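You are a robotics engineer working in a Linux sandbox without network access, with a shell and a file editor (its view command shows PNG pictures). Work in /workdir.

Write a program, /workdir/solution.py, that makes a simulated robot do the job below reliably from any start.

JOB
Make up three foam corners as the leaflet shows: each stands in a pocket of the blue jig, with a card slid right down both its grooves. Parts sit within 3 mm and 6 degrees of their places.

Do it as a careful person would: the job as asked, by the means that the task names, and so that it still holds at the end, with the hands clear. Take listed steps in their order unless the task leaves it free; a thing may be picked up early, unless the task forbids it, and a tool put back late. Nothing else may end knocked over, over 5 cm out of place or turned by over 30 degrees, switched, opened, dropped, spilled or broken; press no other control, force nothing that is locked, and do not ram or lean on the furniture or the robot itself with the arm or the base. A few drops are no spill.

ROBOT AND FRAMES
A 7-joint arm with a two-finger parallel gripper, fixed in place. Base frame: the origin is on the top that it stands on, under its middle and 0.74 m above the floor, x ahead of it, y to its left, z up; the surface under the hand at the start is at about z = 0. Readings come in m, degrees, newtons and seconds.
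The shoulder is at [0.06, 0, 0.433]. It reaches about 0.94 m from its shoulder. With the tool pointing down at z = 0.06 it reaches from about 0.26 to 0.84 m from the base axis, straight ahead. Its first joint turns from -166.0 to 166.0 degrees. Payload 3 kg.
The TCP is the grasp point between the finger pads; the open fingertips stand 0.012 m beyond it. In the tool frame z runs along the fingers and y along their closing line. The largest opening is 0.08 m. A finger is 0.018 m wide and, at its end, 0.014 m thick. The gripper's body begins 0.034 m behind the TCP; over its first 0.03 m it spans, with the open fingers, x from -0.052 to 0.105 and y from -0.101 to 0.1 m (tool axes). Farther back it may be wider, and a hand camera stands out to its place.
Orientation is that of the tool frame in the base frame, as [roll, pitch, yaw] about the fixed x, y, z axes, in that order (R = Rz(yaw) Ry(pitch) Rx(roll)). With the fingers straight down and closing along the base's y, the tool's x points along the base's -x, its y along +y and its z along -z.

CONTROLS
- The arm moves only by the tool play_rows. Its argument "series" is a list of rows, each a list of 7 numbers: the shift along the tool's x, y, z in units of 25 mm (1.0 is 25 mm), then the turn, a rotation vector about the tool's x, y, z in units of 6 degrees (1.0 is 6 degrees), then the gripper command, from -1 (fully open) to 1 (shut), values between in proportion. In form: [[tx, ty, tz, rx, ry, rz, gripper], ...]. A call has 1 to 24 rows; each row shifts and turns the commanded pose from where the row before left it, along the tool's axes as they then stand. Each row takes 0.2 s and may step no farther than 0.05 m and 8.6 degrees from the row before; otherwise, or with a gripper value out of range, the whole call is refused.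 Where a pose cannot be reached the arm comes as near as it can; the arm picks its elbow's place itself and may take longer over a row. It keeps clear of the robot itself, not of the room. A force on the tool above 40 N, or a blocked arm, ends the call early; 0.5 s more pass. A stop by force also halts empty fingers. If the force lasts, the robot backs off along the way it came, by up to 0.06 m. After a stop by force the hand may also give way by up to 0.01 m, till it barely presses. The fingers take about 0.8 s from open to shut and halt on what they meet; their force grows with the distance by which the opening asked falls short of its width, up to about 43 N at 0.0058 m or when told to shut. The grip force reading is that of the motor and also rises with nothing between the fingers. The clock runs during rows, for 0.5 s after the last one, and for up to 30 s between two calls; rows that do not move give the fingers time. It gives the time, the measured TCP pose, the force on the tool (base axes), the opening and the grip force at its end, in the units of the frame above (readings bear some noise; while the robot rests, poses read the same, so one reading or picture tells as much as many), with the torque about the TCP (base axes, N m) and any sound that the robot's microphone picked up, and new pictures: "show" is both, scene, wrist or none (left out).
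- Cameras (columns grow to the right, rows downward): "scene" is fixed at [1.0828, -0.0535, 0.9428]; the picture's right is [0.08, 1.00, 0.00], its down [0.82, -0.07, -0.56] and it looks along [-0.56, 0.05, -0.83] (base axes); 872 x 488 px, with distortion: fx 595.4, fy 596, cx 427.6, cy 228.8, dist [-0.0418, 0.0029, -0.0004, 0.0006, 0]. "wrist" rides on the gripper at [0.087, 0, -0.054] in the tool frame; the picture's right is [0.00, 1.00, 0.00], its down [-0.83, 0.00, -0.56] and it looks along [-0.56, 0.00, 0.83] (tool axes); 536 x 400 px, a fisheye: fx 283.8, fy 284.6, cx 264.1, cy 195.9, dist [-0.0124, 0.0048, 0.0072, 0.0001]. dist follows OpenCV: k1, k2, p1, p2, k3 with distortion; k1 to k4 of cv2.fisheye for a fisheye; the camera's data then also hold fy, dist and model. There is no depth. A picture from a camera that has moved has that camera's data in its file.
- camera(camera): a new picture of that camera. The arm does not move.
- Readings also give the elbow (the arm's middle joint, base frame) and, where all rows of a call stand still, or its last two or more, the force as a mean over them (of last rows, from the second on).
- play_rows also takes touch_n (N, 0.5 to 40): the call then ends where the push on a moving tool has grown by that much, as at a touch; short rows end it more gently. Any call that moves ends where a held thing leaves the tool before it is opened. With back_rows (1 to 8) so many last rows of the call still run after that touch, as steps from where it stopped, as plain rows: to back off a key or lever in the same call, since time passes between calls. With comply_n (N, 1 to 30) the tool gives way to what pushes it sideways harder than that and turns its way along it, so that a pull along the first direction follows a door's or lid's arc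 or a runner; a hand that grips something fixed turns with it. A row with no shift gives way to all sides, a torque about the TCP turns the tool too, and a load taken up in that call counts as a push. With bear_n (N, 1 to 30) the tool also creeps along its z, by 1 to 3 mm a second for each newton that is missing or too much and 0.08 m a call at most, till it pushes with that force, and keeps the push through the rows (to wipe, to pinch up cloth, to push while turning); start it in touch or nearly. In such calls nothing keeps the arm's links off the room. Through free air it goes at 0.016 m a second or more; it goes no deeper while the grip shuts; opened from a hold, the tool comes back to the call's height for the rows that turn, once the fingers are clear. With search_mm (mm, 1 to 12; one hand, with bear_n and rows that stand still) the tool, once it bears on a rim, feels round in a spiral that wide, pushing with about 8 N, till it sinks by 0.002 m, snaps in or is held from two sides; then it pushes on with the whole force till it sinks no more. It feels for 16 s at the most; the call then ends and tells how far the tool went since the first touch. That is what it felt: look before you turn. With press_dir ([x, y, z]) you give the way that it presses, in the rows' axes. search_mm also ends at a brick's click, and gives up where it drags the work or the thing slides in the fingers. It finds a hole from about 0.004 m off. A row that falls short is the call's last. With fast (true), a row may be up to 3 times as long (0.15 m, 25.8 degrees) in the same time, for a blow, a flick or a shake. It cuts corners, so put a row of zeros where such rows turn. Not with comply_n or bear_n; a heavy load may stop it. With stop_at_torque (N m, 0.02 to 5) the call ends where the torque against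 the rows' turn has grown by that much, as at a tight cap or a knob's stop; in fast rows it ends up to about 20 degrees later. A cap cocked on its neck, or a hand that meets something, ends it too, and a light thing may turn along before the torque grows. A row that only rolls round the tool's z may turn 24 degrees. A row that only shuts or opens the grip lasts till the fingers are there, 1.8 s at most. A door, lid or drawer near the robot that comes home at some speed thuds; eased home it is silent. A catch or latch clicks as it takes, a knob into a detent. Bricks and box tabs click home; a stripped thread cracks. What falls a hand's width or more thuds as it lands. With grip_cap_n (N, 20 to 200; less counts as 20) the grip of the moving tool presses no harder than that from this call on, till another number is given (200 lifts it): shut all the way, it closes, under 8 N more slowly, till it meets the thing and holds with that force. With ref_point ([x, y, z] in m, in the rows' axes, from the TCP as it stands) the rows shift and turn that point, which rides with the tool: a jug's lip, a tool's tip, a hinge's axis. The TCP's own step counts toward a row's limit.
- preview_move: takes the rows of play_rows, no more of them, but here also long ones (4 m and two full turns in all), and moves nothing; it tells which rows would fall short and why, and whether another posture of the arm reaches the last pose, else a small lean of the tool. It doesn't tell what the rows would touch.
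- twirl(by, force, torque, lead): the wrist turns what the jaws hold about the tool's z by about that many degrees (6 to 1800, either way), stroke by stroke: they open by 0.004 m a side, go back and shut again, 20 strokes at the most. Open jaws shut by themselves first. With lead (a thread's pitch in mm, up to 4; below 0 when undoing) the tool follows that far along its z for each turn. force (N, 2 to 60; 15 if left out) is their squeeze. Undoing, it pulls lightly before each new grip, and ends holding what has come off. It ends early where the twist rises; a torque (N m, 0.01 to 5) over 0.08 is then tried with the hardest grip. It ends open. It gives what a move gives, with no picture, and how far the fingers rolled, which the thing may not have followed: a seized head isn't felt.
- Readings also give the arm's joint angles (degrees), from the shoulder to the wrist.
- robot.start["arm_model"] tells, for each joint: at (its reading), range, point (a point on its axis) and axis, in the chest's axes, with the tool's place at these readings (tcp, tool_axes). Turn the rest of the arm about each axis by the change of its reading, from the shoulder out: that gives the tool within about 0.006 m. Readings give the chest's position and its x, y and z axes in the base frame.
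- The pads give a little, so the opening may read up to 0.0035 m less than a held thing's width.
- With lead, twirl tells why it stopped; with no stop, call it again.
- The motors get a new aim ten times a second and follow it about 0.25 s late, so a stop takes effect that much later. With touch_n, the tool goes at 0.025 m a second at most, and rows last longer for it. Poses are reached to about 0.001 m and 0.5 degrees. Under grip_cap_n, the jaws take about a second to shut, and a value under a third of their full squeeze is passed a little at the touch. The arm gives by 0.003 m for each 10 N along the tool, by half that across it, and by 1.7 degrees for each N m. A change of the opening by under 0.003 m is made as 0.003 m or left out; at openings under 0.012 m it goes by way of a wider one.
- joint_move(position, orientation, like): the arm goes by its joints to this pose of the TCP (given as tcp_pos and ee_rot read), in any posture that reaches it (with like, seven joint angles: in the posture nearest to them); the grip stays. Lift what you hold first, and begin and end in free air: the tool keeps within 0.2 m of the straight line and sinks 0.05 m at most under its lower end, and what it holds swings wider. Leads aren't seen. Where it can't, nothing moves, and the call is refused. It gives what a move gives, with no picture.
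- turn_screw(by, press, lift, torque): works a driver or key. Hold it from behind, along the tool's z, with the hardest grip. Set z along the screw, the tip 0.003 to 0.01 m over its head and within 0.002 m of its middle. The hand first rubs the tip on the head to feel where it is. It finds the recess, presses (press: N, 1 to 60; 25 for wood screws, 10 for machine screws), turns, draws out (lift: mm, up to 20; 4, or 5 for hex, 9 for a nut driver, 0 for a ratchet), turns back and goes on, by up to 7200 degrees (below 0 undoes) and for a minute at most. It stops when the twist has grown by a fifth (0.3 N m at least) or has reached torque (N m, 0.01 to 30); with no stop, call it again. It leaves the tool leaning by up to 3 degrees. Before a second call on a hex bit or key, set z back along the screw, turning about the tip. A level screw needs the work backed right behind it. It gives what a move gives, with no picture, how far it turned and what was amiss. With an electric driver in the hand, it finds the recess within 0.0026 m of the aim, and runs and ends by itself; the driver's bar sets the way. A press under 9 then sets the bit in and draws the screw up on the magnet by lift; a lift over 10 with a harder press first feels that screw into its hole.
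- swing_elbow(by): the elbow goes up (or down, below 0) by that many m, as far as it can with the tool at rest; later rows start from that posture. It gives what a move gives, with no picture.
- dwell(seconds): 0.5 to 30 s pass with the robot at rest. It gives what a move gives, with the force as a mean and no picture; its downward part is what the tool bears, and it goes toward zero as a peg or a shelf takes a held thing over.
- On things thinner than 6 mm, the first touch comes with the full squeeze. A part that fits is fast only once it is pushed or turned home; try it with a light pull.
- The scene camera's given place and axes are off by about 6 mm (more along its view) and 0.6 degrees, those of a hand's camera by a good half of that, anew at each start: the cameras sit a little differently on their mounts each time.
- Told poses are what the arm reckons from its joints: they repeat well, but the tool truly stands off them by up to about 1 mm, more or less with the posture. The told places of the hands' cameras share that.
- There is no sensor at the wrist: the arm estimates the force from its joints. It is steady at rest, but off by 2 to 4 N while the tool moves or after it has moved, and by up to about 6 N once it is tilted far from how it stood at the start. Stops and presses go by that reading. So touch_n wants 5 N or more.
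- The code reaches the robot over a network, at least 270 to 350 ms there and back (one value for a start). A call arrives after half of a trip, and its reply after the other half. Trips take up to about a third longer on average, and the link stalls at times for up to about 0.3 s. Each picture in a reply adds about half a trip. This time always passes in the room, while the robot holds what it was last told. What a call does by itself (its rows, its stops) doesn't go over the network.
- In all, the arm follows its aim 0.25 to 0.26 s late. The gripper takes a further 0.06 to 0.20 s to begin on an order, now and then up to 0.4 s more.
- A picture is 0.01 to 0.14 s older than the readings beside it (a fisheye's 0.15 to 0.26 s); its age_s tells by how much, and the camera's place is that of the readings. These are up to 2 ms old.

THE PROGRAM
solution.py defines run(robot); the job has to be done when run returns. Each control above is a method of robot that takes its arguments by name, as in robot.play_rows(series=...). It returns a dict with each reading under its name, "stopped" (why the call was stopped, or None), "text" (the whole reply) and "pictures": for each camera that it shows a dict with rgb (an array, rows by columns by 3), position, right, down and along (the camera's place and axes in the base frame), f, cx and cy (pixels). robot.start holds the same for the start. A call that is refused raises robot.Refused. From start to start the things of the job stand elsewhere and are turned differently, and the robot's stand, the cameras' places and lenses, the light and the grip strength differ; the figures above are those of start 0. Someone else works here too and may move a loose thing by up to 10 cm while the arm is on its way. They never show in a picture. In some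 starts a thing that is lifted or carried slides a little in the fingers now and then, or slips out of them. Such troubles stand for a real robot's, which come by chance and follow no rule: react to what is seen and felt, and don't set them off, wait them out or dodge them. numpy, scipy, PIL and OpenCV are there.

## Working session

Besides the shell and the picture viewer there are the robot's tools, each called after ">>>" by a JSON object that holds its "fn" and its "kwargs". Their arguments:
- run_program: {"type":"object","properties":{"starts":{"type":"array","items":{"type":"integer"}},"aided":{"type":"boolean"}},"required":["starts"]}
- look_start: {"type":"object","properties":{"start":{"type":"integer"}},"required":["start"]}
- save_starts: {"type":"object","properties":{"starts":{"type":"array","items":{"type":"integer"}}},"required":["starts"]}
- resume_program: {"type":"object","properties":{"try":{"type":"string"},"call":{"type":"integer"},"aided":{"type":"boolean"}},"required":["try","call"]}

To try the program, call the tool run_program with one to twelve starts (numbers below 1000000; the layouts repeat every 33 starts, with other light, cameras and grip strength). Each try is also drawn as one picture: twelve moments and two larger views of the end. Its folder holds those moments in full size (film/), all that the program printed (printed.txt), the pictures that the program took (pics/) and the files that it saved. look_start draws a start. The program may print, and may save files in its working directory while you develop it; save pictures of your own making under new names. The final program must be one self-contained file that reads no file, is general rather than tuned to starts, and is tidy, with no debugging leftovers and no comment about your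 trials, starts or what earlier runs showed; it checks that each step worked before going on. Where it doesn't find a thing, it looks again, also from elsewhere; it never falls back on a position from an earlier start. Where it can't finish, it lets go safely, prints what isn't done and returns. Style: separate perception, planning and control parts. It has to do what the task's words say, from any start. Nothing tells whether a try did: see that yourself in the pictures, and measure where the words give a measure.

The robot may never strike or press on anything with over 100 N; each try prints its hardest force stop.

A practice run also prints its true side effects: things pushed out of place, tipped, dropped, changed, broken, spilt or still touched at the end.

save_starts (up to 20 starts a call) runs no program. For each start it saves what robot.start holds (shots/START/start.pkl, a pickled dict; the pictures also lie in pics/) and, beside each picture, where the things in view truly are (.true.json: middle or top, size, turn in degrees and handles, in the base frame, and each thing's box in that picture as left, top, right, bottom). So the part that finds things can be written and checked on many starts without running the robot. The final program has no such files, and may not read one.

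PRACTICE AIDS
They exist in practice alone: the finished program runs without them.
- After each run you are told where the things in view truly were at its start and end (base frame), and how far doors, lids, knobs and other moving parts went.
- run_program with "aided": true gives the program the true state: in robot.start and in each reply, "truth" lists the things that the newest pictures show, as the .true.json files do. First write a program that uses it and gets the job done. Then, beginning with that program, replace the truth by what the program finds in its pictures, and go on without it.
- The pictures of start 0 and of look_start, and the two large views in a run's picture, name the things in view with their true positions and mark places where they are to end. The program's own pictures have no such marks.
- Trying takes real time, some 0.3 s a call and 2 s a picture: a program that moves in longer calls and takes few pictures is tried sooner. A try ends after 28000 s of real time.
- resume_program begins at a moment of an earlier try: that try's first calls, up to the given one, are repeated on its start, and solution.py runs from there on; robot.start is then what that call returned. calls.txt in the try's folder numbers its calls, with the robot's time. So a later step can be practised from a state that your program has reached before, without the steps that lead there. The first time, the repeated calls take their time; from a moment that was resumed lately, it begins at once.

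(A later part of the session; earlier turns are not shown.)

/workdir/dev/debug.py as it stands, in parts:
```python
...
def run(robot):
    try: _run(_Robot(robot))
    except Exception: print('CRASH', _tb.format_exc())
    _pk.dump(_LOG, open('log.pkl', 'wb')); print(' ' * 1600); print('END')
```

```bash
cd /workdir && sed -i "s/print(' ' \* 1600); print('END')/print('END')/" dev/debug.py && cut -c1-215 runs/013_start4/printed.txt | awk 'NR>24' | grep -v "^[0-9]* [0-9]*s \(picture\|open\)" | head -110
```

```text
   VIEW 3 wrist
   find corner jig (406.5 304.6 -0.3 y-105.1 t0.9) merit 0.96  err [ 4.2 -1.4 -0.3] -0.1 0.8s
   find corner jig (403.4 293.6 -2.2 y-105.1 t0.8) merit 0.64  err [  1.2 -12.3  -2.2] -0.1 0.8s
   find corner jig (399.7 287.6 -0.8 y74.9 t1.1) merit 0.39  err [ -2.5 -18.7  -0.8] -0.1 0.8s
   find corner jig (401.7 295.2 -4.2 y74.9 t1.0) merit 0.29  err [ -0.5 -10.9  -4.2] -0.1 0.8s
10 26s move<travel<survey n10 p[389.7 308.3 190. ] r[179.8, 0.2, 33.4] w80.0 F[1.5, -1.2, 0.2] q[   1   16   38  145  -25   24 -152]  
11 28s travel<survey<run n0 p[389.8 308.4 190.2] r[179.9, 0.2, 33.2] w80.0 F[1.4, -0.3, -1.6] q[  23   13   18  146  -11   22 -162]  out of reach, approached as far as the arm can: row 1
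   VIEW 4 wrist
   find corner jig (405.3 308.7 -0.7 y-105.1 t0.5) merit 0.96  err [ 3.2  2.6 -0.7] -0.1 0.8s
   find corner jig (402.4 297.8 -2.3 y-105.2 t0.1) merit 0.57  err [ 0.4 -8.1 -2.3] -0.2 0.8s
   find corner jig (399.3 290.5 -1.7 y75.2 t1.3) merit 0.44  err [ -3.  -15.3  -1.7] 0.2 0.8s
   find corner jig (404.9 311.8 -1.9 y75.4 t1.5) merit 0.25  err [ 2.6  6.1 -1.9] 0.4 0.8s
   calibrated [-0.4  1.   1.1] [-0.54, 0.17, 0.13] (402.5 306.6 0.0 y-105.1 t0.1)  err [0.4 0.6 0. ] -0.1
   find card stand (62.9 289.2 6.5 y179.7 t0.8) merit 0.79  err [-12.2   2.3   6.5] -0.3 1.6s
   find card stand (63.6 246.5 -4.5 y179.7 t0.6) merit 0.33  err [-11.5 -40.6  -4.5] -0.3 1.6s
   find card stand (62.6 288.9 9.3 y89.6 t0.7) merit 0.28  err [-12.5   1.9   9.3] 89.6 1.6s
   find card stand (62.1 255.8 11.1 y89.6 t0.5) merit 0.25  err [-12.9 -31.1  11.1] 89.6 1.6s
   find card stand (73.5 289.7 -0.8 y179.5 t0.0) merit 0.74  err [-1.5  2.7 -0.8] -0.5 1.4s
   find card stand (51.6 289.9 -0.1 y178.6 t0.0) merit 0.46  err [-23.4   2.9  -0.1] -1.4 1.4s
   find card stand (99.4 288.8 -0.2 y178.5 t0.0) merit 0.35  err [24.4  1.8 -0.2] -1.5 1.4s
   find card stand (74.4 288.8 0.0 y89.5 t0.1) merit 0.32  err [-0.6  1.8  0. ] 89.5 1.4s
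   find card stand (74.8 288.4 0.4 y179.6 t0.0) merit 0.77  err [-0.2  1.4  0.4] -0.4 1.3s
   find card stand (92.3 289.0 0.4 y179.1 t0.0) merit 0.45  err [17.3  2.   0.4] -0.9 1.3s
   find card stand (74.9 288.3 0.4 y89.7 t0.0) merit 0.45  err [-0.1  1.3  0.4] 89.7 1.3s
   find card stand (65.1 277.1 -0.8 y8.5 t0.0) merit 0.40  err [-9.9 -9.9 -0.8] 8.5 1.3s
13 40s move<travel<look_at n8 p[ 99.  333.7 189.5] r[180.0, -4.3, 49.7] w80.0 F[1.6, -2.0, -0.6] q[  42   -1   40  169  -11    8 -137]  
   VIEW 5 wrist
   find card stand (74.6 287.1 -0.4 y-0.1 t0.0) merit 0.69  err [-0.4  0.1 -0.4] -0.1 1.9s
   find card stand (74.7 234.7 0.2 y0.1 t0.1) merit 0.54  err [ -0.3 -52.3   0.2] 0.1 1.9s
   find card stand (55.1 287.1 -2.5 y-0.2 t0.0) merit 0.40  err [-19.9   0.1  -2.5] -0.2 1.9s
   find card stand (74.6 287.1 -0.1 y89.9 t0.0) merit 0.30  err [-0.4  0.1 -0.1] 89.9 2.0s
15 preview_move would fall short: row 4, 5, 7 (row 4: the arm would meet the robot's body; short by 0.012 m and 0.0 degrees; another posture of the arm reaches the last pose)
16 preview_move would fall short: row 5, 7 (row 5: the arm would meet the robot's body; short by 0.044 m and 0.0 degrees; another posture of the arm reaches the last pose)
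17 preview_move would fall short: row 5, 7 (row 5: the arm would meet the robot's body; short by 0.038 m and 0.0 degrees; another posture of the arm reaches the last pose)
18 preview_move would fall short: row 5, 7 (row 5: the arm would meet the robot's body; short by 0.016 m and 0.0 degrees; another posture of the arm reaches the last pose)
19 preview_move would fall short: row 7 (row 7: joint 4 at its end (1 is at the shoulder); short by 0.012 m and 0.0 degrees; another posture of the arm reaches the last pose)
20 preview_move every row is in reach
21 preview_move every row is in reach
SHIFT 0.075
23 51s move<travel<pinch_card n12 p[117.7 342.  124.9] r[-179.8, 0.2, -0.4] w22.0 F[1.0, -1.3, -0.9] q[ 62  17   8 160 -40   4 -69]  
   VIEW 6 wrist
   locate card stand (73.7 287.6 -1.1 y-0.0 t0.1) merit 0.55 moved [-1.   0.4 -0.7] [-0.1  0.   0.1]  err [-1.3  0.6 -1.1] -0.0
25 53s move<pinch_card<make_room n1 p[115.6 342.5 110.1] r[-180.0, -0.3, 0.1] w22.0 F[1.7, -1.2, -0.6] q[ 67  21   3 158 -47   2 -63]  
26 56s feel<pinch_card<make_room n8 p[115.7 343.2  79. ] r[-180.0, -0.2, 0.1] w22.0 F[1.2, -1.0, -0.2] q[ 77  28  -7 154 -51  -4 -58]  
27 57s pinch<pinch_card<make_room n2 p[115.8 343.   79.1] r[179.9, -0.3, 0.1] w1.5 F[1.2, -1.5, 0.0] q[ 77  28  -7 154 -51  -4 -58]  
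28 60s move<slide_stand<make_room n10 p[115.2 422.8  79.2] r[179.8, -0.3, 0.1] w1.5 F[0.8, -2.9, -0.3] q[ 65  32  10 143 -43   8 -65]  
30 63s move<release<make_room n3 p[115.6 422.9 123.9] r[-179.9, 0.1, 0.1] w22.4 F[2.4, 0.1, -1.4] q[ 56  24  19 147 -37  13 -71]  
   VIEW 7 scene
   find grooved foam corner (854.9 227.3 11.1 y144.2 t5.4) merit 0.94  err [ 0.6 -6.7  5.9] 0.2 2.6s
   find grooved foam corner (626.8 228.0 14.3 y-82.6 t0.7) merit 0.91  err [-4.8 -3.3  8.3] -0.6 2.6s
   find grooved foam corner (680.4 357.7 13.7 y98.1 t1.1) merit 0.89  err [-1.5 -3.2  7.7] -0.9 2.6s
   find grooved foam corner (991.1 409.3 5.7 y-7.1 t1.7) merit 0.50  err [133.2 179.8   0.6] 28.9 2.6s
33 74s move<travel<look_at n24 p[570.7 221.7 212.6] r[179.6, -4.1, -151.0] w46.5 F[0.0, -0.6, -1.0] q[ 25  22  -1 123   1  39  -6]  
34 75s move<travel<look_at n1 p[591.3 212.2 213.7] r[-179.9, -4.4, -158.3] w46.5 F[0.6, -2.2, -0.5] q[ 24  24  -3 119   2  41  -1]  
   VIEW 8 wrist
   find grooved foam corner (683.5 363.0 6.4 y98.8 t1.1) merit 0.91  err [1.8 1.3 0.4] -0.2 1.4s
   find grooved foam corner (632.2 230.8 5.8 y-82.2 t0.3) merit 0.88  err [ 1.   0.  -0.2] -0.2 1.4s
   find grooved foam corner (701.1 240.0 6.3 y98.3 t0.5) merit 0.59  err [69.9  9.3  0.3] 0.3 1.4s
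   grasp ((1, 1, np.float64(0.056), 0, 0), np.True_, 'spare 176.1')
36 80s move<travel<pick_corner n6 p[616.2 264.3 144.4] r[-179.7, 0.1, -172.4] w46.5 F[2.3, -0.6, -0.5] q[ 29  37  -4 111   4  32  16]  
   VIEW 9 wrist
   locate grooved foam corner (631.7 231.2 6.0 y-82.3 t0.2) merit 0.82 moved [-0.4 -0.4  0.2] [-0.1  0.3 -0. ]  err [ 0.6  0.1 -0. ] -0.3
38 83s move<pick_corner<seat_corner n1 p[616.  264.2 130.3] r[179.9, 0.4, -172.4] w46.5 F[1.6, -1.6, -0.1] q[ 29  39  -3 111   4  30  15]  
39 85s feel<pick_corner<seat_corner n9 p[615.8 264.1  94.5] r[179.9, 0.4, -172.4] w46.5 F[1.0, -0.8, 0.8] q[ 28  44  -3 109   4  27  15]  
40 87s pinch<pick_corner<seat_corner n2 p[615.8 264.1  94.7] r[179.9, 0.4, -172.4] w19.6 F[0.9, -0.5, 0.7] q[ 28  44  -3 109   4  27  15]  
41 88s move<pick_corner<seat_corner n2 p[616.1 264.7 115.2] r[179.9, 0.4, -172.4] w19.6 F[1.1, -1.9, -2.3] q[ 29  41  -3 110   4  28  15]  
42 90s move<pick_corner<seat_corner n5 p[615.5 264.2 224.3] r[179.9, 0.4, -172.4] w19.6 F[1.9, 0.5, -1.9] q[ 29  28  -4 113   3  39  16]  
   VIEW 10 wrist
   locate grooved foam corner (632.4 231.5 135.9 y-81.8 t0.0) merit 0.79 moved [-0.2  0.3 -0.5] [-0.4 -0.1  0.6]  err [ 1.4  0.5 -1.1] 0.2
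44 94s move<travel<seat_corner n9 p[425.1 449.2 226.1] r[179.6, 0.0, 164.6] w19.6 F[2.0, -1.1, -2.1] q[ 53  22  -2 122   2  36  65]  
   VIEW 11 wrist
   locate grooved foam corner (427.4 413.2 136.4 y-104.8 t0.7) merit 0.76 moved [-0.2 -0.2  0.1] [-0.1  0.1 -0. ]  err [ 0.7  0.7 -0.6] 0.2
   locate corner jig (402.3 306.5 -0.4 y-105.1 t0.2) merit 0.89 moved [ 0.2 -0.1 -0.4] [0.  0.1 0. ]  err [ 0.3  0.4 -0.4] -0.1
46 98s move<travel<seat_corner n3 p[425.2 449.4 128.4] r[179.6, 0.5, 164.7] w19.6 F[1.2, -0.9, -0.6] q[ 54  35  -3 119   3  25  64]  
   VIEW 12 wrist
   locate grooved foam corner (427.2 413.0 39.1 y-104.8 t0.3) merit 0.76 moved [ 0.1 -0.   0. ] [-0.  -0.1  0. ]  err [ 0.3 -0.2 -0.9] 0.2
   locate corner jig (401.7 306.2 -0.3 y-105.2 t0.1) merit 0.92 moved [ 0.4 -0.6  0.1] [ 0.1 -0.1 -0.1]  err [-0.4  0.2 -0.3] -0.2
48 100s move<seat_corner<attempt n1 p[425.4 448.9 126.2] r[179.8, 1.0, 164.2] w19.6 F[0.9, 0.2, 1.0] q[ 55  35  -4 119   3  25  65]  
49 103s feel<seat_corner<attempt n6 p[425.5 449.3 109. ] r[179.8, 1.0, 164.2] w19.2 F[1.5, -1.3, -0.5] q[ 55  38  -3 118   3  23  65] STOP stopped in row 6: the force on the tool changed by as much as was asked; the
50 104s feel<seat_corner<attempt n1 p[425.  449.2 112.3] r[179.8, 1.0, 164.2] w19.2 F[1.2, -1.9, -1.0] q[ 55  37  -3 119   3  24  65]  
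51 106s feel<seat_corner<attempt n3 p[424.9 449.9 108.9] r[179.8, 0.8, 164.1] w19.2 F[1.0, -0.8, -1.3] q[ 54  38  -3 118   3  24  65] STOP stopped in row 3: the force on the tool changed by as much as was asked; the
TROUBLE the corner doesn't go down
   VIEW 13 wrist
53 108s move<attempt<run n4 p[425.3 449.3 230.3] r[179.9, 0.8, 164.1] w19.2 F[1.9, -0.8, -0.5] q[ 55  22  -4 122   2  36  66]  
   VIEW 14 wrist
   VIEW 15 scene
56 112s move<travel<seat_corner n1 p[425.5 449.4 225.1] r[179.7, 0.4, 164.6] w19.2 F[1.9, -0.1, 0.0] q[ 55  23  -4 121   2  36  65]  
   VIEW 16 wrist
   locate grooved foam corner (426.8 414.0 130.4 y-104.9 t1.5) merit 0.73 moved [-0.7 -0.6 -5.4] [-1.   0.6 -0.1]  err [0.7 0.1 0.4] 0.1
   locate corner jig (402.2 306.2 -0.4 y-105.1 t0.2) merit 0.92 moved [-0.2  0.5 -0.1] [0.  0.1 0. ]  err [ 0.2  0.2 -0.4] -0.1
58 115s move<travel<seat_corner n3 p[423.7 449.7 132.5] r[-179.4, 1.6, 164.3] w19.2 F[2.3, -1.3, -1.4] q[ 56  34  -4 120   1  26  67]  
   VIEW 17 wrist
   locate grooved foam corner (427.5 411.6 35.8 y-105.4 t0.6) merit 0.76 moved [ 0.5  1.1 -3. ] [ 0.5 -0.3 -0.1]  err [ 1.3  0.  -3.2] 0.6
   locate corner jig (401.8 306.3 -0.4 y-105.1 t0.2) merit 0.88 moved [ 0.  -0.4  0. ] [ 0.1 -0.   0. ]  err [-0.2  0.3 -0.4] -0.1
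60 118s move<seat_corner<attempt n1 p[424.2 450.6 133. ] r[-179.9, 1.7, 164.3] w19.2 F[1.1, -1.1, -0.1] q[ 55  34  -4 120   2  26  67]  
61 120s feel<seat_corner<attempt n6 p[423.8 449.9 110.7] r[180.0, 1.2, 164.8] w19.2 F[1.2, -1.5, -1.0] q[ 54  37  -3 119   2  24  66]  
63 124s move<release<seat_corner n3 p[423.3 450.1 156.1] r[180.0, 1.2, 164.8] w46.2 F[1.5, -2.4, -0.8] q[ 55  31  -4 121   2  28  66]  
   VIEW 18 wrist
   locate grooved foam corner (426.6 413.0 14.0 y-105.3 t0.1) merit 0.85 moved [ 0.4 -0.7  0.2] [-0.2 -0.2 -0.2]  err [-0.3  0.   0. ] -0.3
66 133s move<travel<pinch_card n24 p[103.6 339.2 190.3] r[-179.9, -0.1, -36.3] w22.0 F[1.9, -0.7, -1.9] q[ 49   0  34 166   0  14 -61]  
67 135s move<travel<pinch_card n8 p[ 31.2 313.2 125. ] r[-180.0, 0.1, -0.1] w22.0 F[0.7, -0.4, -1.9] q[ 81  16   2 164 -49   0 -48]  
   VIEW 19 wrist
   locate card stand (74.7 366.3 -2.1 y1.5 t0.1) merit 0.61 moved [ 0.8 -1.3 -0.9] [ 0.1 -0.   1.5]  err [-1.3  0.3 -2.1] -0.5
69 138s move<pinch_card<pick_card n1 p[ 33.6 310.9 109.9] r[180.0, 0.2, 1.4] w22.0 F[1.5, -0.3, -0.5] q[ 89  20  -7 162 -54  -3 -45]  
70 141s feel<pinch_card<pick_card n9 p[ 34.1 310.4  77.7] r[180.0, 0.2, 1.4] w22.0 F[1.1, -1.7, -0.5] q[103  29 -20 159 -54 -12 -42]  
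71 142s pinch<pinch_card<pick_card n2 p[ 34.  310.5  77.2] r[180.0, 0.2, 1.4] w1.5 F[1.6, -1.5, -0.8] q[104  29 -20 159 -54 -12 -42]  
72 144s move<pick_card<slide_card n3 p[ 33.9 310.2 102.4] r[180.0, 0.2, 1.4] w1.5 F[1.3, -0.2, -1.7] q[ 94  22 -12 161 -56  -5 -43]  
73 146s move<pick_card<slide_card n4 p[ 33.9 310.5 177.9] r[180.0, 0.2, 1.3] w1.5 F[1.0, -1.1, -2.2] q[ 47  -1  49 171   6  10 -91]  
   VIEW 20 wrist
75 151s move<travel<slide_card n17 p[443.1 396.3 211.3] r[180.0, 0.0, -105.3] w1.5 F[-0.1, -1.3, -1.3] q[ 29  22  17 127 -11  33 -21]  
```

```bash
cd /workdir && ls && wc -l src/*.py dev/* && cat src/a_head.py src/b_view.py
```

```text
dev
pics
runs
shots
solution.py
src
start0
tmp
  218 src/a_head.py
  225 src/b_view.py
  209 src/c_find.py
  183 src/d_plan.py
   88 src/e_control.py
  264 src/f_job.py
   55 dev/base.py
    4 dev/build.sh
   22 dev/colours.py
   69 dev/debug.py
   23 dev/exp1.py
   43 dev/exp2.py
   25 dev/exp3.py
   30 dev/exp4.py
   64 dev/fitgeo.py
   69 dev/geo.py
   25 dev/lib.py
   15 dev/mont.py
   29 dev/reach.py
    5 dev/show.py
    9 dev/t1.py
    8 dev/t2.py
   18 dev/t3.py
   18 dev/t4.py
   15 dev/tfind.py
   14 dev/tplan.py
   25 dev/wb.py
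 1772 total
"""Make up three foam corners: stand each in a pocket of the jig and slide a card down both grooves.

The file has five parts: the shapes of the things, perception, planning, control, and the job's steps.
Lengths are in metres, angles in degrees, and a pose is a 4 x 4 matrix in the base frame.
"""
import itertools

import cv2
import numpy as np
from scipy.optimize import least_squares
from scipy.spatial.transform import Rotation

MM = 0.001
UP = np.array([0.0, 0.0, 1.0])


class Trouble(Exception):
    """A step of the job could not be done."""


# ======================================================================================
# Poses and shapes
# ======================================================================================

def turn(axis, degrees):
    return Rotation.from_rotvec(np.radians(degrees) * np.asarray(axis, float)).as_matrix()


def make_pose(position=(0, 0, 0), axes=np.eye(3)):
    pose = np.eye(4)
    pose[:3, :3], pose[:3, 3] = axes, position
    return pose


def level_pose(x, y, z, yaw=0.0):
    return make_pose((x, y, z), turn(UP, yaw))


def inverse(pose):
    return make_pose(-pose[:3, :3].T @ pose[:3, 3], pose[:3, :3].T)


def transform(pose, points):
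    return np.asarray(points) @ pose[:3, :3].T + pose[:3, 3]


def shifted(pose, offset):
    return make_pose(pose[:3, 3] + offset, pose[:3, :3])


def step_pose(step):
    """The pose of a step [x, y, z, rotation vector in degrees]."""
    return make_pose(step[:3], Rotation.from_rotvec(step[3:], degrees=True).as_matrix())


def step_between(first, second):
    """The step, in the axes of the first pose, that leads to the second."""
    change = inverse(first) @ second
    return np.r_[change[:3, 3], Rotation.from_matrix(change[:3, :3]).as_rotvec(degrees=True)]


def apart(first, second):
    """Distance and angle between two poses."""
    step = step_between(first, second)
    return np.linalg.norm(step[:3]), np.linalg.norm(step[3:])


def yaw_of(pose):
    return np.degrees(np.arctan2(pose[1, 0] - pose[0, 1], pose[0, 0] + pose[1, 1]))


def angle_between(first, second):
    return np.degrees(np.arctan2(np.linalg.norm(np.cross(first, second)), np.dot(first, second)))


def unit(vectors):
    return vectors / np.linalg.norm(vectors, axis=-1, keepdims=True)


def prism(outline, low, high):
    """An upright convex prism from measures in millimetres, its outline made anticlockwise."""
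    outline = np.array(outline, float) * MM
    following = np.roll(outline, -1, axis=0)
    if np.sum(outline[:, 0] * following[:, 1] - outline[:, 1] * following[:, 0]) < 0:
        outline = outline[::-1]
    return outline, low * MM, high * MM


def box(x0, x1, y0, y1, z0, z1):
    return prism([(x0, y0), (x1, y0), (x1, y1), (x0, y1)], z0, z1)


class Solid:
    """A rigid shape made of prisms, with points along its outer edges and over its faces."""

    def __init__(self, prisms, colours=None, edge_gap=3 * MM, skin_gap=8 * MM):
        self.prisms = prisms
        self.hulls = [self._planes(*p) for p in prisms]
        self.corners = np.array([[*xy, z] for outline, *levels in prisms for xy in outline for z in levels])
        self.middle = (self.corners.min(axis=0) + self.corners.max(axis=0)) / 2
        self.edge_points, self.edge_ways, self.edge_faces = self._edges(edge_gap)
        self.skin, self.skin_normals, owners = self._skin(skin_gap)
        self.skin_colours = np.array(colours or [""] * len(prisms))[owners]

    @staticmethod
    def _planes(outline, low, high):
        sides = np.roll(outline, -1, axis=0) - outline
        normals = unit(np.c_[sides[:, 1], -sides[:, 0], np.zeros(len(sides))])
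        return np.vstack([normals, UP, -UP]), np.r_[(normals[:, :2] * outline).sum(axis=1), high, -low]

    def _edges(self, gap):
        found = []
        for (outline, low, high), (normals, _) in zip(self.prisms, self.hulls):
            for i, (a, b) in enumerate(zip(outline, np.roll(outline, -1, axis=0))):
                for start, end, other in (([*a, high], [*b, high], UP), ([*a, low], [*b, low], -UP),
                                          ([*a, low], [*a, high], normals[(i - 1) % len(outline)])):
                    span = np.subtract(end, start)
                    count = max(1, round(np.linalg.norm(span) / gap))
                    found += [(start + span * (k + 0.5) / count, unit(span), normals[i], other)
                              for k in range(count)]
        points, ways, first, second = (np.array(column) for column in zip(*found))
        free = np.ones(len(points), bool)
        for one, other in ((first, second), (second, first)):
            free &= self.distance(points + 0.3 * MM * one - 0.1 * MM * other) > 0
        return points[free], ways[free], np.stack([first, second], axis=1)[free]

    def _skin(self, gap):
        def spread(length):
            count = max(1, round(length / gap))
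            return (np.arange(count) + 0.5) / count * length

        found = []
        for owner, ((outline, low, high), (normals, limits)) in enumerate(zip(self.prisms, self.hulls)):
            for a, b, normal in zip(outline, np.roll(outline, -1, axis=0), normals):
                found += [([*(a + unit(b - a) * s), low + h], normal, owner)
                          for s in spread(np.linalg.norm(b - a)) for h in spread(high - low)]
            axes = np.array([unit(outline[1] - outline[0]), -normals[0, :2]])
            flat = outline @ axes.T
            for offset in itertools.product(*(spread(size) for size in np.ptp(flat, axis=0))):
                xy = (flat.min(axis=0) + offset) @ axes
                if np.all(normals[:-2, :2] @ xy < limits[:-2]):
                    found += [([*xy, high], UP, owner), ([*xy, low], -UP, owner)]
        points, normals, owners = (np.array(column) for column in zip(*found))
        free = self.distance(points + 0.3 * MM * normals) > 0
        return points[free], normals[free], owners[free]

    def distance(self, points):
        """How far points lie outside the shape (below 0 inside)."""
        return np.min([(points @ normals.T - limits).max(axis=1) for normals, limits in self.hulls], axis=0)

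    def hides(self, points, eye, margin=-0.05 * MM):
        """Which points the shape, grown by the margin, hides from the eye."""
        hidden = np.zeros(len(points), bool)
        sight = eye - points
        for normals, limits in self.hulls:
            rate = sight @ normals.T
            rate[np.abs(rate) < 1e-12] = 1e-12
            crossing = (limits + margin - points @ normals.T) / rate
            enter = np.where(rate < 0, crossing, 0).max(axis=1)
            leave = np.where(rate > 0, crossing, 1).min(axis=1)
            hidden |= np.maximum(enter, 0) < np.minimum(leave, 1)
        return hidden


def foam_shape():
    """Origin under the middle; wall 0 runs along x at +y, wall 1 along y at -x."""
    def from_apex(outline, low, high):
        return prism([(u - 45, 45 - v) for u, v in outline], low, high)

    def block(u0, u1, v0, v1, low, high):
        return from_apex([(u0, v0), (u1, v0), (u1, v1), (u0, v1)], low, high)

    wall_and_lip = [(0, 90, 0, 20, 0, 100), (84, 90, 20, 24.8, 18, 92), (76, 90, 24.8, 29.5, 18, 92)]
    prisms = [block(*b) for b in wall_and_lip] + [block(*b[2:4], *b[:2], *b[4:]) for b in wall_and_lip]
    prisms += [block(20, 30, 20, 30, 18, 92), block(24.8, 36, 24.8, 36, 18, 92),
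               from_apex([(0, 0), (90, 0), (90, 29.5), (29.5, 90), (0, 90)], 0, 18)]
    return Solid(prisms, ["white"] * len(prisms))


def jig_shape():
    prisms = [box(-172.5, 172.5, -60, 60, 0, 14)]
    along, across = unit(np.array([1.0, 1.0])), unit(np.array([1.0, -1.0]))
    for x in (-113, 0, 113):
        bar = [np.array([x, 0]) + along * a + across * b
               for a, b in ((-30.5, 27.4), (30.5, 27.4), (30.5, 34.4), (-30.5, 34.4))]
        prisms += [box(x - 50.7, x - 43.7, -44.3, 42.7, 14, 30), box(x - 42.7, x + 44.3, 43.7, 50.7, 14, 30),
                   prism(bar, 14, 26)]
    return Solid(prisms, ["blue"] + ["wood"] * 9, edge_gap=4 * MM)


def stand_shape():
    prisms = [box(-85, 85, -85, 85, 0, 6)]
    for x, y in itertools.product((-42, 42), (-55, 0, 55)):
        prisms += [box(x - 19, x + 19, y + side * 1.4, y + side * 6.4, 6, 24) for side in (-1, 1)]
    return Solid(prisms, ["wood"] * len(prisms), edge_gap=4 * MM)


def finger_shape(side):
    """One finger in the tool's frame, with the jaws shut."""
    return Solid([box(-9, 9, 0, side * 14, -10, 12), box(-10, 10, side * 4, side * 20, -20, -10),
                  box(-11, 11, side * 8, side * 27, -36, -20)], edge_gap=5 * MM)


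FOAM = foam_shape()
JIG = jig_shape()
STAND = stand_shape()
CARD = Solid([box(-25.5, 25.5, -1, 1, 0, 82)], ["kraft"])
FINGERS = {side: finger_shape(side) for side in (-1, 1)}
PALM = Solid([box(-21, 21, -101, 101, -60, -34), box(-32, 32, -103, 103, -125, -60)], edge_gap=8 * MM)
HAND_FITTINGS = Solid([box(-52, -20, -20, 20, -95, -50), box(72, 116, -20, 20, -90, -42),
                       box(30, 75, -10, 10, -112, -62), box(-55, 55, -55, 55, -270, -125)], edge_gap=8 * MM)

FOAM_HEIGHT, CARD_HEIGHT, CARD_WIDTH = 100 * MM, 82 * MM, 51 * MM
WALL, CHAMFER = 20 * MM, 3.5 * MM
POCKETS = [level_pose((x + 3.1) * MM, -3.1 * MM, 14 * MM) for x in (-113, 0, 113)]
GROOVES = [level_pose(12 * MM, 22.6 * MM, 18 * MM), level_pose(-22.6 * MM, -12 * MM, 18 * MM, 90)]
SLOTS = [level_pose(x * MM, y * MM, 6 * MM) for x, y in itertools.product((-42, 42), (-55, 0, 55))]


# ======================================================================================
# Perception
# ======================================================================================

def ramp(values, low, high):
    return np.clip((values - low) / (high - low), 0, 1)


def colour_cast(rgb):
    """The camera's tint: the logarithms of red, green and blue over green, where things are about grey."""
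    levels = np.log(np.asarray(rgb, np.float32)[::3, ::3].reshape(-1, 3) + 4)
    tints = (levels - levels[:, 1:2])[(levels[:, 1] > np.log(50)) & (levels.max(axis=1) < np.log(250))]
    grey = (np.abs(tints[:, 0] - tints[:, 2] - 0.08) < 0.25) & (np.abs(tints.sum(axis=1) + 0.04) < 0.13)
    return np.median(tints[grey], axis=0) if grey.sum() > 20 else np.zeros(3, np.float32)


def camera_pose(picture):
    axes = np.array([picture["right"], picture["down"], picture["along"]], float).T
    return make_pose(picture["position"], Rotation.from_matrix(axes).as_matrix())


class View:
    """One picture with its camera: where that is told to be, and where it is with its mount's error."""

    def __init__(self, picture, cast, told, mount_error=np.eye(4), tool=None, opening=0.0):
        self.cast, self.told, self.pose = cast, told, told @ mount_error
        self.focal = np.array([picture["f"], picture.get("fy", picture["f"])])
        self.centre = np.array([picture["cx"], picture["cy"]])
        self.dist = np.r_[picture.get("dist", []), np.zeros(5)]
        self.fisheye = picture.get("model") == "fisheye"
        self.image = cv2.GaussianBlur(np.asarray(picture["rgb"], np.float32), (0, 0), 0.7)
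        self.tool = tool
        self.hand = [] if tool is None else hand_parts(tool, opening)
        self._colours = self._edge_maps = None

    @property
    def eye(self):
        return self.pose[:3, 3]

    def project(self, points, pose=None):
        """Pixels of points, for the camera's own pose or another."""
        pose = self.pose if pose is None else pose
        local = (points - pose[:3, 3]) @ pose[:3, :3]
        flat, depth, k = local[..., :2], local[..., 2], self.dist
        if self.fisheye:
            radius = np.linalg.norm(flat, axis=-1) + 1e-12
            angle = np.minimum(np.arctan2(radius, depth), 1.5)
            a2 = angle ** 2
            flat = flat * (angle * (1 + a2 * (k[0] + a2 * (k[1] + a2 * (k[2] + a2 * k[3])))) / radius)[..., None]
        else:
            x, y = np.moveaxis(np.clip(flat / np.maximum(depth, 1e-6)[..., None], -1.3, 1.3), -1, 0)
            r2 = x * x + y * y
            scale = 1 + r2 * (k[0] + r2 * (k[1] + r2 * k[4]))
            flat = np.stack([x * scale + 2 * k[2] * x * y + k[3] * (r2 + 2 * x * x),
                             y * scale + 2 * k[3] * x * y + k[2] * (r2 + 2 * y * y)], axis=-1)
        return flat * self.focal + self.centre

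    def frames(self, pixels, border=5):
        size = np.array(self.image.shape[1::-1])
        inside = np.all((pixels > border) & (pixels < size - 1 - border), axis=-1)
        if self.fisheye:
            inside &= np.linalg.norm(pixels - self.centre, axis=-1) < 1.05 * self.focal[0]
        return inside

    def sees(self, points, others=()):
        """Which points are in the picture and hidden neither by the hand nor by the other things."""
        seen = self.frames(self.project(points))
        for things, margin in ((self.hand, 2 * MM), (others, 0.3 * MM)):
            for solid, pose in things:
                back = inverse(pose)
                seen[seen] = ~solid.hides(transform(back, points[seen]), transform(back, self.eye), margin)
        return seen

    def sample(self, image, pixels, method=cv2.INTER_LINEAR):
        grid = np.atleast_2d(pixels[..., 0]).astype(np.float32), np.atleast_2d(pixels[..., 1]).astype(np.float32)
        if not grid[0].size:
            return np.zeros(pixels.shape[:-1] + image.shape[2:], np.float32)
        return cv2.remap(image, *grid, method).reshape(pixels.shape[:-1] + image.shape[2:])

    def colour(self, name):
        """A map, from 0 to 1, of how much each pixel looks like that material."""
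        if self._colours is None:
            red, green, blue = np.moveaxis(np.log(self.image + 4) - self.cast, -1, 0)
            warmth, greenness = red - blue, green - red
            wood = ramp(warmth, 0.1, 0.22) * ramp(-greenness, -0.05, 0.0)
            white = (ramp(-np.abs(warmth + 0.04), -0.28, -0.18) * ramp(-greenness, -0.13, -0.07)
                     * ramp(green, np.log(30), np.log(55)))
            self._colours = {"blue": ramp(blue - green, 0.12, 0.24) * ramp(-warmth, 0.25, 0.4),
                             "wood": wood, "kraft": wood * ramp(warmth, 0.5, 0.7), "white": white,
                             "table": ramp(greenness, 0.06, 0.11) * ramp(green - blue, -0.08, -0.02)}
        return self._colours[name]

    def edge_maps(self):
        """For eight directions, how clearly each pixel lies on an edge that crosses that direction."""
        if self._edge_maps is None:
            dx, dy = (cv2.Sobel(self.image, cv2.CV_32F, *order, scale=1 / 8) for order in ((1, 0), (0, 1)))
            maps = []
            for angle in np.arange(8) * np.pi / 8:
                c, s = float(np.cos(angle)), float(np.sin(angle))
                across, along = np.linalg.norm(c * dx + s * dy, axis=2), np.linalg.norm(c * dy - s * dx, axis=2)
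                strength = np.maximum(across - 1.2 * along - 0.7, 0)
                maps.append(cv2.GaussianBlur(strength / (strength + 6), (0, 0), 1.0))
            self._edge_maps = np.array(maps)
        return self._edge_maps

    def nearest_edges(self, pixels, normals, span):
        """Offset along the normal, and strength, of the likeliest edge within the span of each pixel."""
        steps = np.arange(-span - 1, span + 1.01, 0.5)
        line = pixels[:, None] + steps[:, None] * normals[:, None]
        sideways = (normals[:, ::-1] * [-1, 1])[:, None]
        profile = sum(self.sample(self.image, line + k * sideways, cv2.INTER_CUBIC) for k in (-1.2, 0, 1.2)) / 3
        slope = np.linalg.norm(profile[:, 2:] - profile[:, :-2], axis=2)
        before, at, after = slope[:, :-2], slope[:, 1:-1], slope[:, 2:]
        merit = np.where((at >= before) & (at > after), np.sqrt(at) * np.exp(-(steps[2:-2] / span) ** 2), 0)
        best = np.arange(len(pixels)), merit.argmax(axis=1)
        bend = np.minimum(before[best] - 2 * at[best] + after[best], -1e-6)
        offsets = steps[2:-2][best[1]] + np.clip(0.25 * (before[best] - after[best]) / bend, -0.5, 0.5)
        return offsets, np.where(merit[best] > 0, at[best], 0)


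def hand_parts(tool, opening):
    return [(PALM, tool)] + [(finger, tool @ make_pose((0, side * opening / 2, 0))) for side, finger in FINGERS.items()]


def visible_edges(view, solid, pose, others=()):
    """Edge points of a thing that the view shows (in the thing's frame), their pixels and normals."""
    eye = transform(inverse(pose), view.eye)
    facing = np.einsum("nij,nj->ni", solid.edge_faces, unit(eye - solid.edge_points)) > 0
    keep = facing.sum(axis=1) == 1 if solid is CARD else facing.any(axis=1)
    keep[keep] = ~solid.hides(solid.edge_points[keep], eye)
    keep[keep] = view.sees(transform(pose, solid.edge_points[keep]), others)
    points = solid.edge_points[keep]
    pixels = view.project(transform(pose, points))
    tangents = view.project(transform(pose, points + MM * solid.edge_ways[keep])) - pixels
    scale = view.focal[0] * MM / np.linalg.norm(points - eye, axis=1)
    long = np.linalg.norm(tangents, axis=1) > 0.2 * scale
    return points[long], pixels[long], unit(tangents[long])[:, ::-1] * [-1, 1]


def edge_support(view, solid, pose, others=()):
    """The share of a thing's visible edges that the picture bears out, and how many points that rests on."""
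    _, pixels, normals = visible_edges(view, solid, pose, others)
    offsets, strengths = view.nearest_edges(pixels, normals, 2.0)
    return np.sum((np.abs(offsets) < 1.0) & (strengths > 3)) / max(len(pixels), 1), len(pixels)


def colour_support(view, solid, pose, others=()):
    """The share of a thing's visible faces that have the right colour, and how many points that rests on."""
    eye = transform(inverse(pose), view.eye)
    keep = np.sum(solid.skin_normals * unit(eye - solid.skin), axis=1) > 0.15
    keep[keep] = ~solid.hides(solid.skin[keep], eye)
    keep[keep] = view.sees(transform(pose, solid.skin[keep]), others)
    pixels, names = view.project(transform(pose, solid.skin[keep])), solid.skin_colours[keep]
    total = sum(view.sample(view.colour(name), pixels[names == name]).sum() for name in set(names))
    return total / max(len(names), 1), len(names)


def fit_edges(views, solid, guess, doubt, others=(), spans=(4, 3, 2, 2), mount_doubt=None, prior=None):
    """Fit a thing's pose, and if asked the camera's mount error, to the edges in some views.

    The doubt is how far the pose may lie from the prior (or the guess): six figures, in the thing's axes.
    """
    prior = guess if prior is None else prior
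    doubts = np.r_[doubt, [] if mount_doubt is None else mount_doubt]
    mount = step_between(views[0].told, views[0].pose)
    values = np.r_[step_between(prior, guess), [] if mount_doubt is None else mount] / doubts

    def unpack(scaled):
        full = scaled * doubts
        return prior @ step_pose(full[:6]), step_pose(full[6:] if len(full) > 6 else mount)

    for span in spans:
        pose, error = unpack(values)
        matches = []
        for view in views:
            if mount_doubt is not None:
                view.pose = view.told @ error
            points, pixels, normals = visible_edges(view, solid, pose, others)
            offsets, strengths = view.nearest_edges(pixels, normals, span)
            weights = ramp(strengths, 2, 14)
            matches.append((view, points, pixels + offsets[:, None] * normals, normals, weights))

        def misses(scaled):
            pose, error = unpack(scaled)
            return np.concatenate([
                ((view.project(transform(pose, points), view.pose if mount_doubt is None else view.told @ error)
                  - targets) * normals).sum(axis=1) for view, points, targets, normals, _ in matches])

        trust = np.concatenate([match[4] for match in matches])
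        base = misses(values)
        slopes = np.array([(misses(values + 1e-3 * e) - base) / 1e-3 for e in np.eye(len(values))]).T
        change = np.zeros(len(values))
        for _ in range(6):
            weights = 0.3 * trust / (1 + ((base + slopes @ change) / (span / 4)) ** 2)
            change = -np.linalg.solve((slopes.T * weights) @ slopes + np.eye(len(values)),
                                      slopes.T @ (weights * base) + values)
        values = values + change
    return unpack(values)


def search_nearby(view, solid, guess, ranges, others=(), pivot=np.eye(4), count=3):
    """The best few poses on a grid round a guess. Ranges: {axis of the pivot frame, 0 to 5: (extent, step)}."""
    points, _, normals = visible_edges(view, solid, guess, others)
    if len(points) < 10:
        return [guess]
    every = max(1, len(points) // 200)
    points = transform(inverse(pivot), points[::every])
    bins = np.round(np.arctan2(normals[::every, 1], normals[::every, 0]) * 8 / np.pi).astype(int) % 8
    ticks = [np.arange(-round(e / s), round(e / s) + 1) * s for e, s in (ranges.get(i, (0, 1)) for i in range(6))]
    steps = np.array(list(itertools.product(*ticks)), float)
    maps, scores = view.edge_maps(), []
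    for part in np.array_split(steps, len(steps) // 500 + 1):
        turned = Rotation.from_rotvec(part[:, 3:], degrees=True).as_matrix() @ points.T
        pixels = view.project(transform(guess @ pivot, turned.transpose(0, 2, 1) + part[:, None, :3]))
        columns, rows = (np.clip(np.round(pixels[..., i]).astype(int), 0, maps.shape[2 - i] - 1) for i in (0, 1))
        scores.append(maps[bins, rows, columns].mean(axis=1))
    scores, grain = np.concatenate(scores), np.array([ranges.get(i, (0, 1))[1] for i in range(6)])
    best = []
    while len(best) < count and scores.max() > 0:
        step = steps[scores.argmax()]
        best.append(guess @ pivot @ step_pose(step) @ inverse(pivot))
        scores[np.all(np.abs(steps - step) < 2.5 * grain, axis=1)] = 0
    return best or [guess]
```

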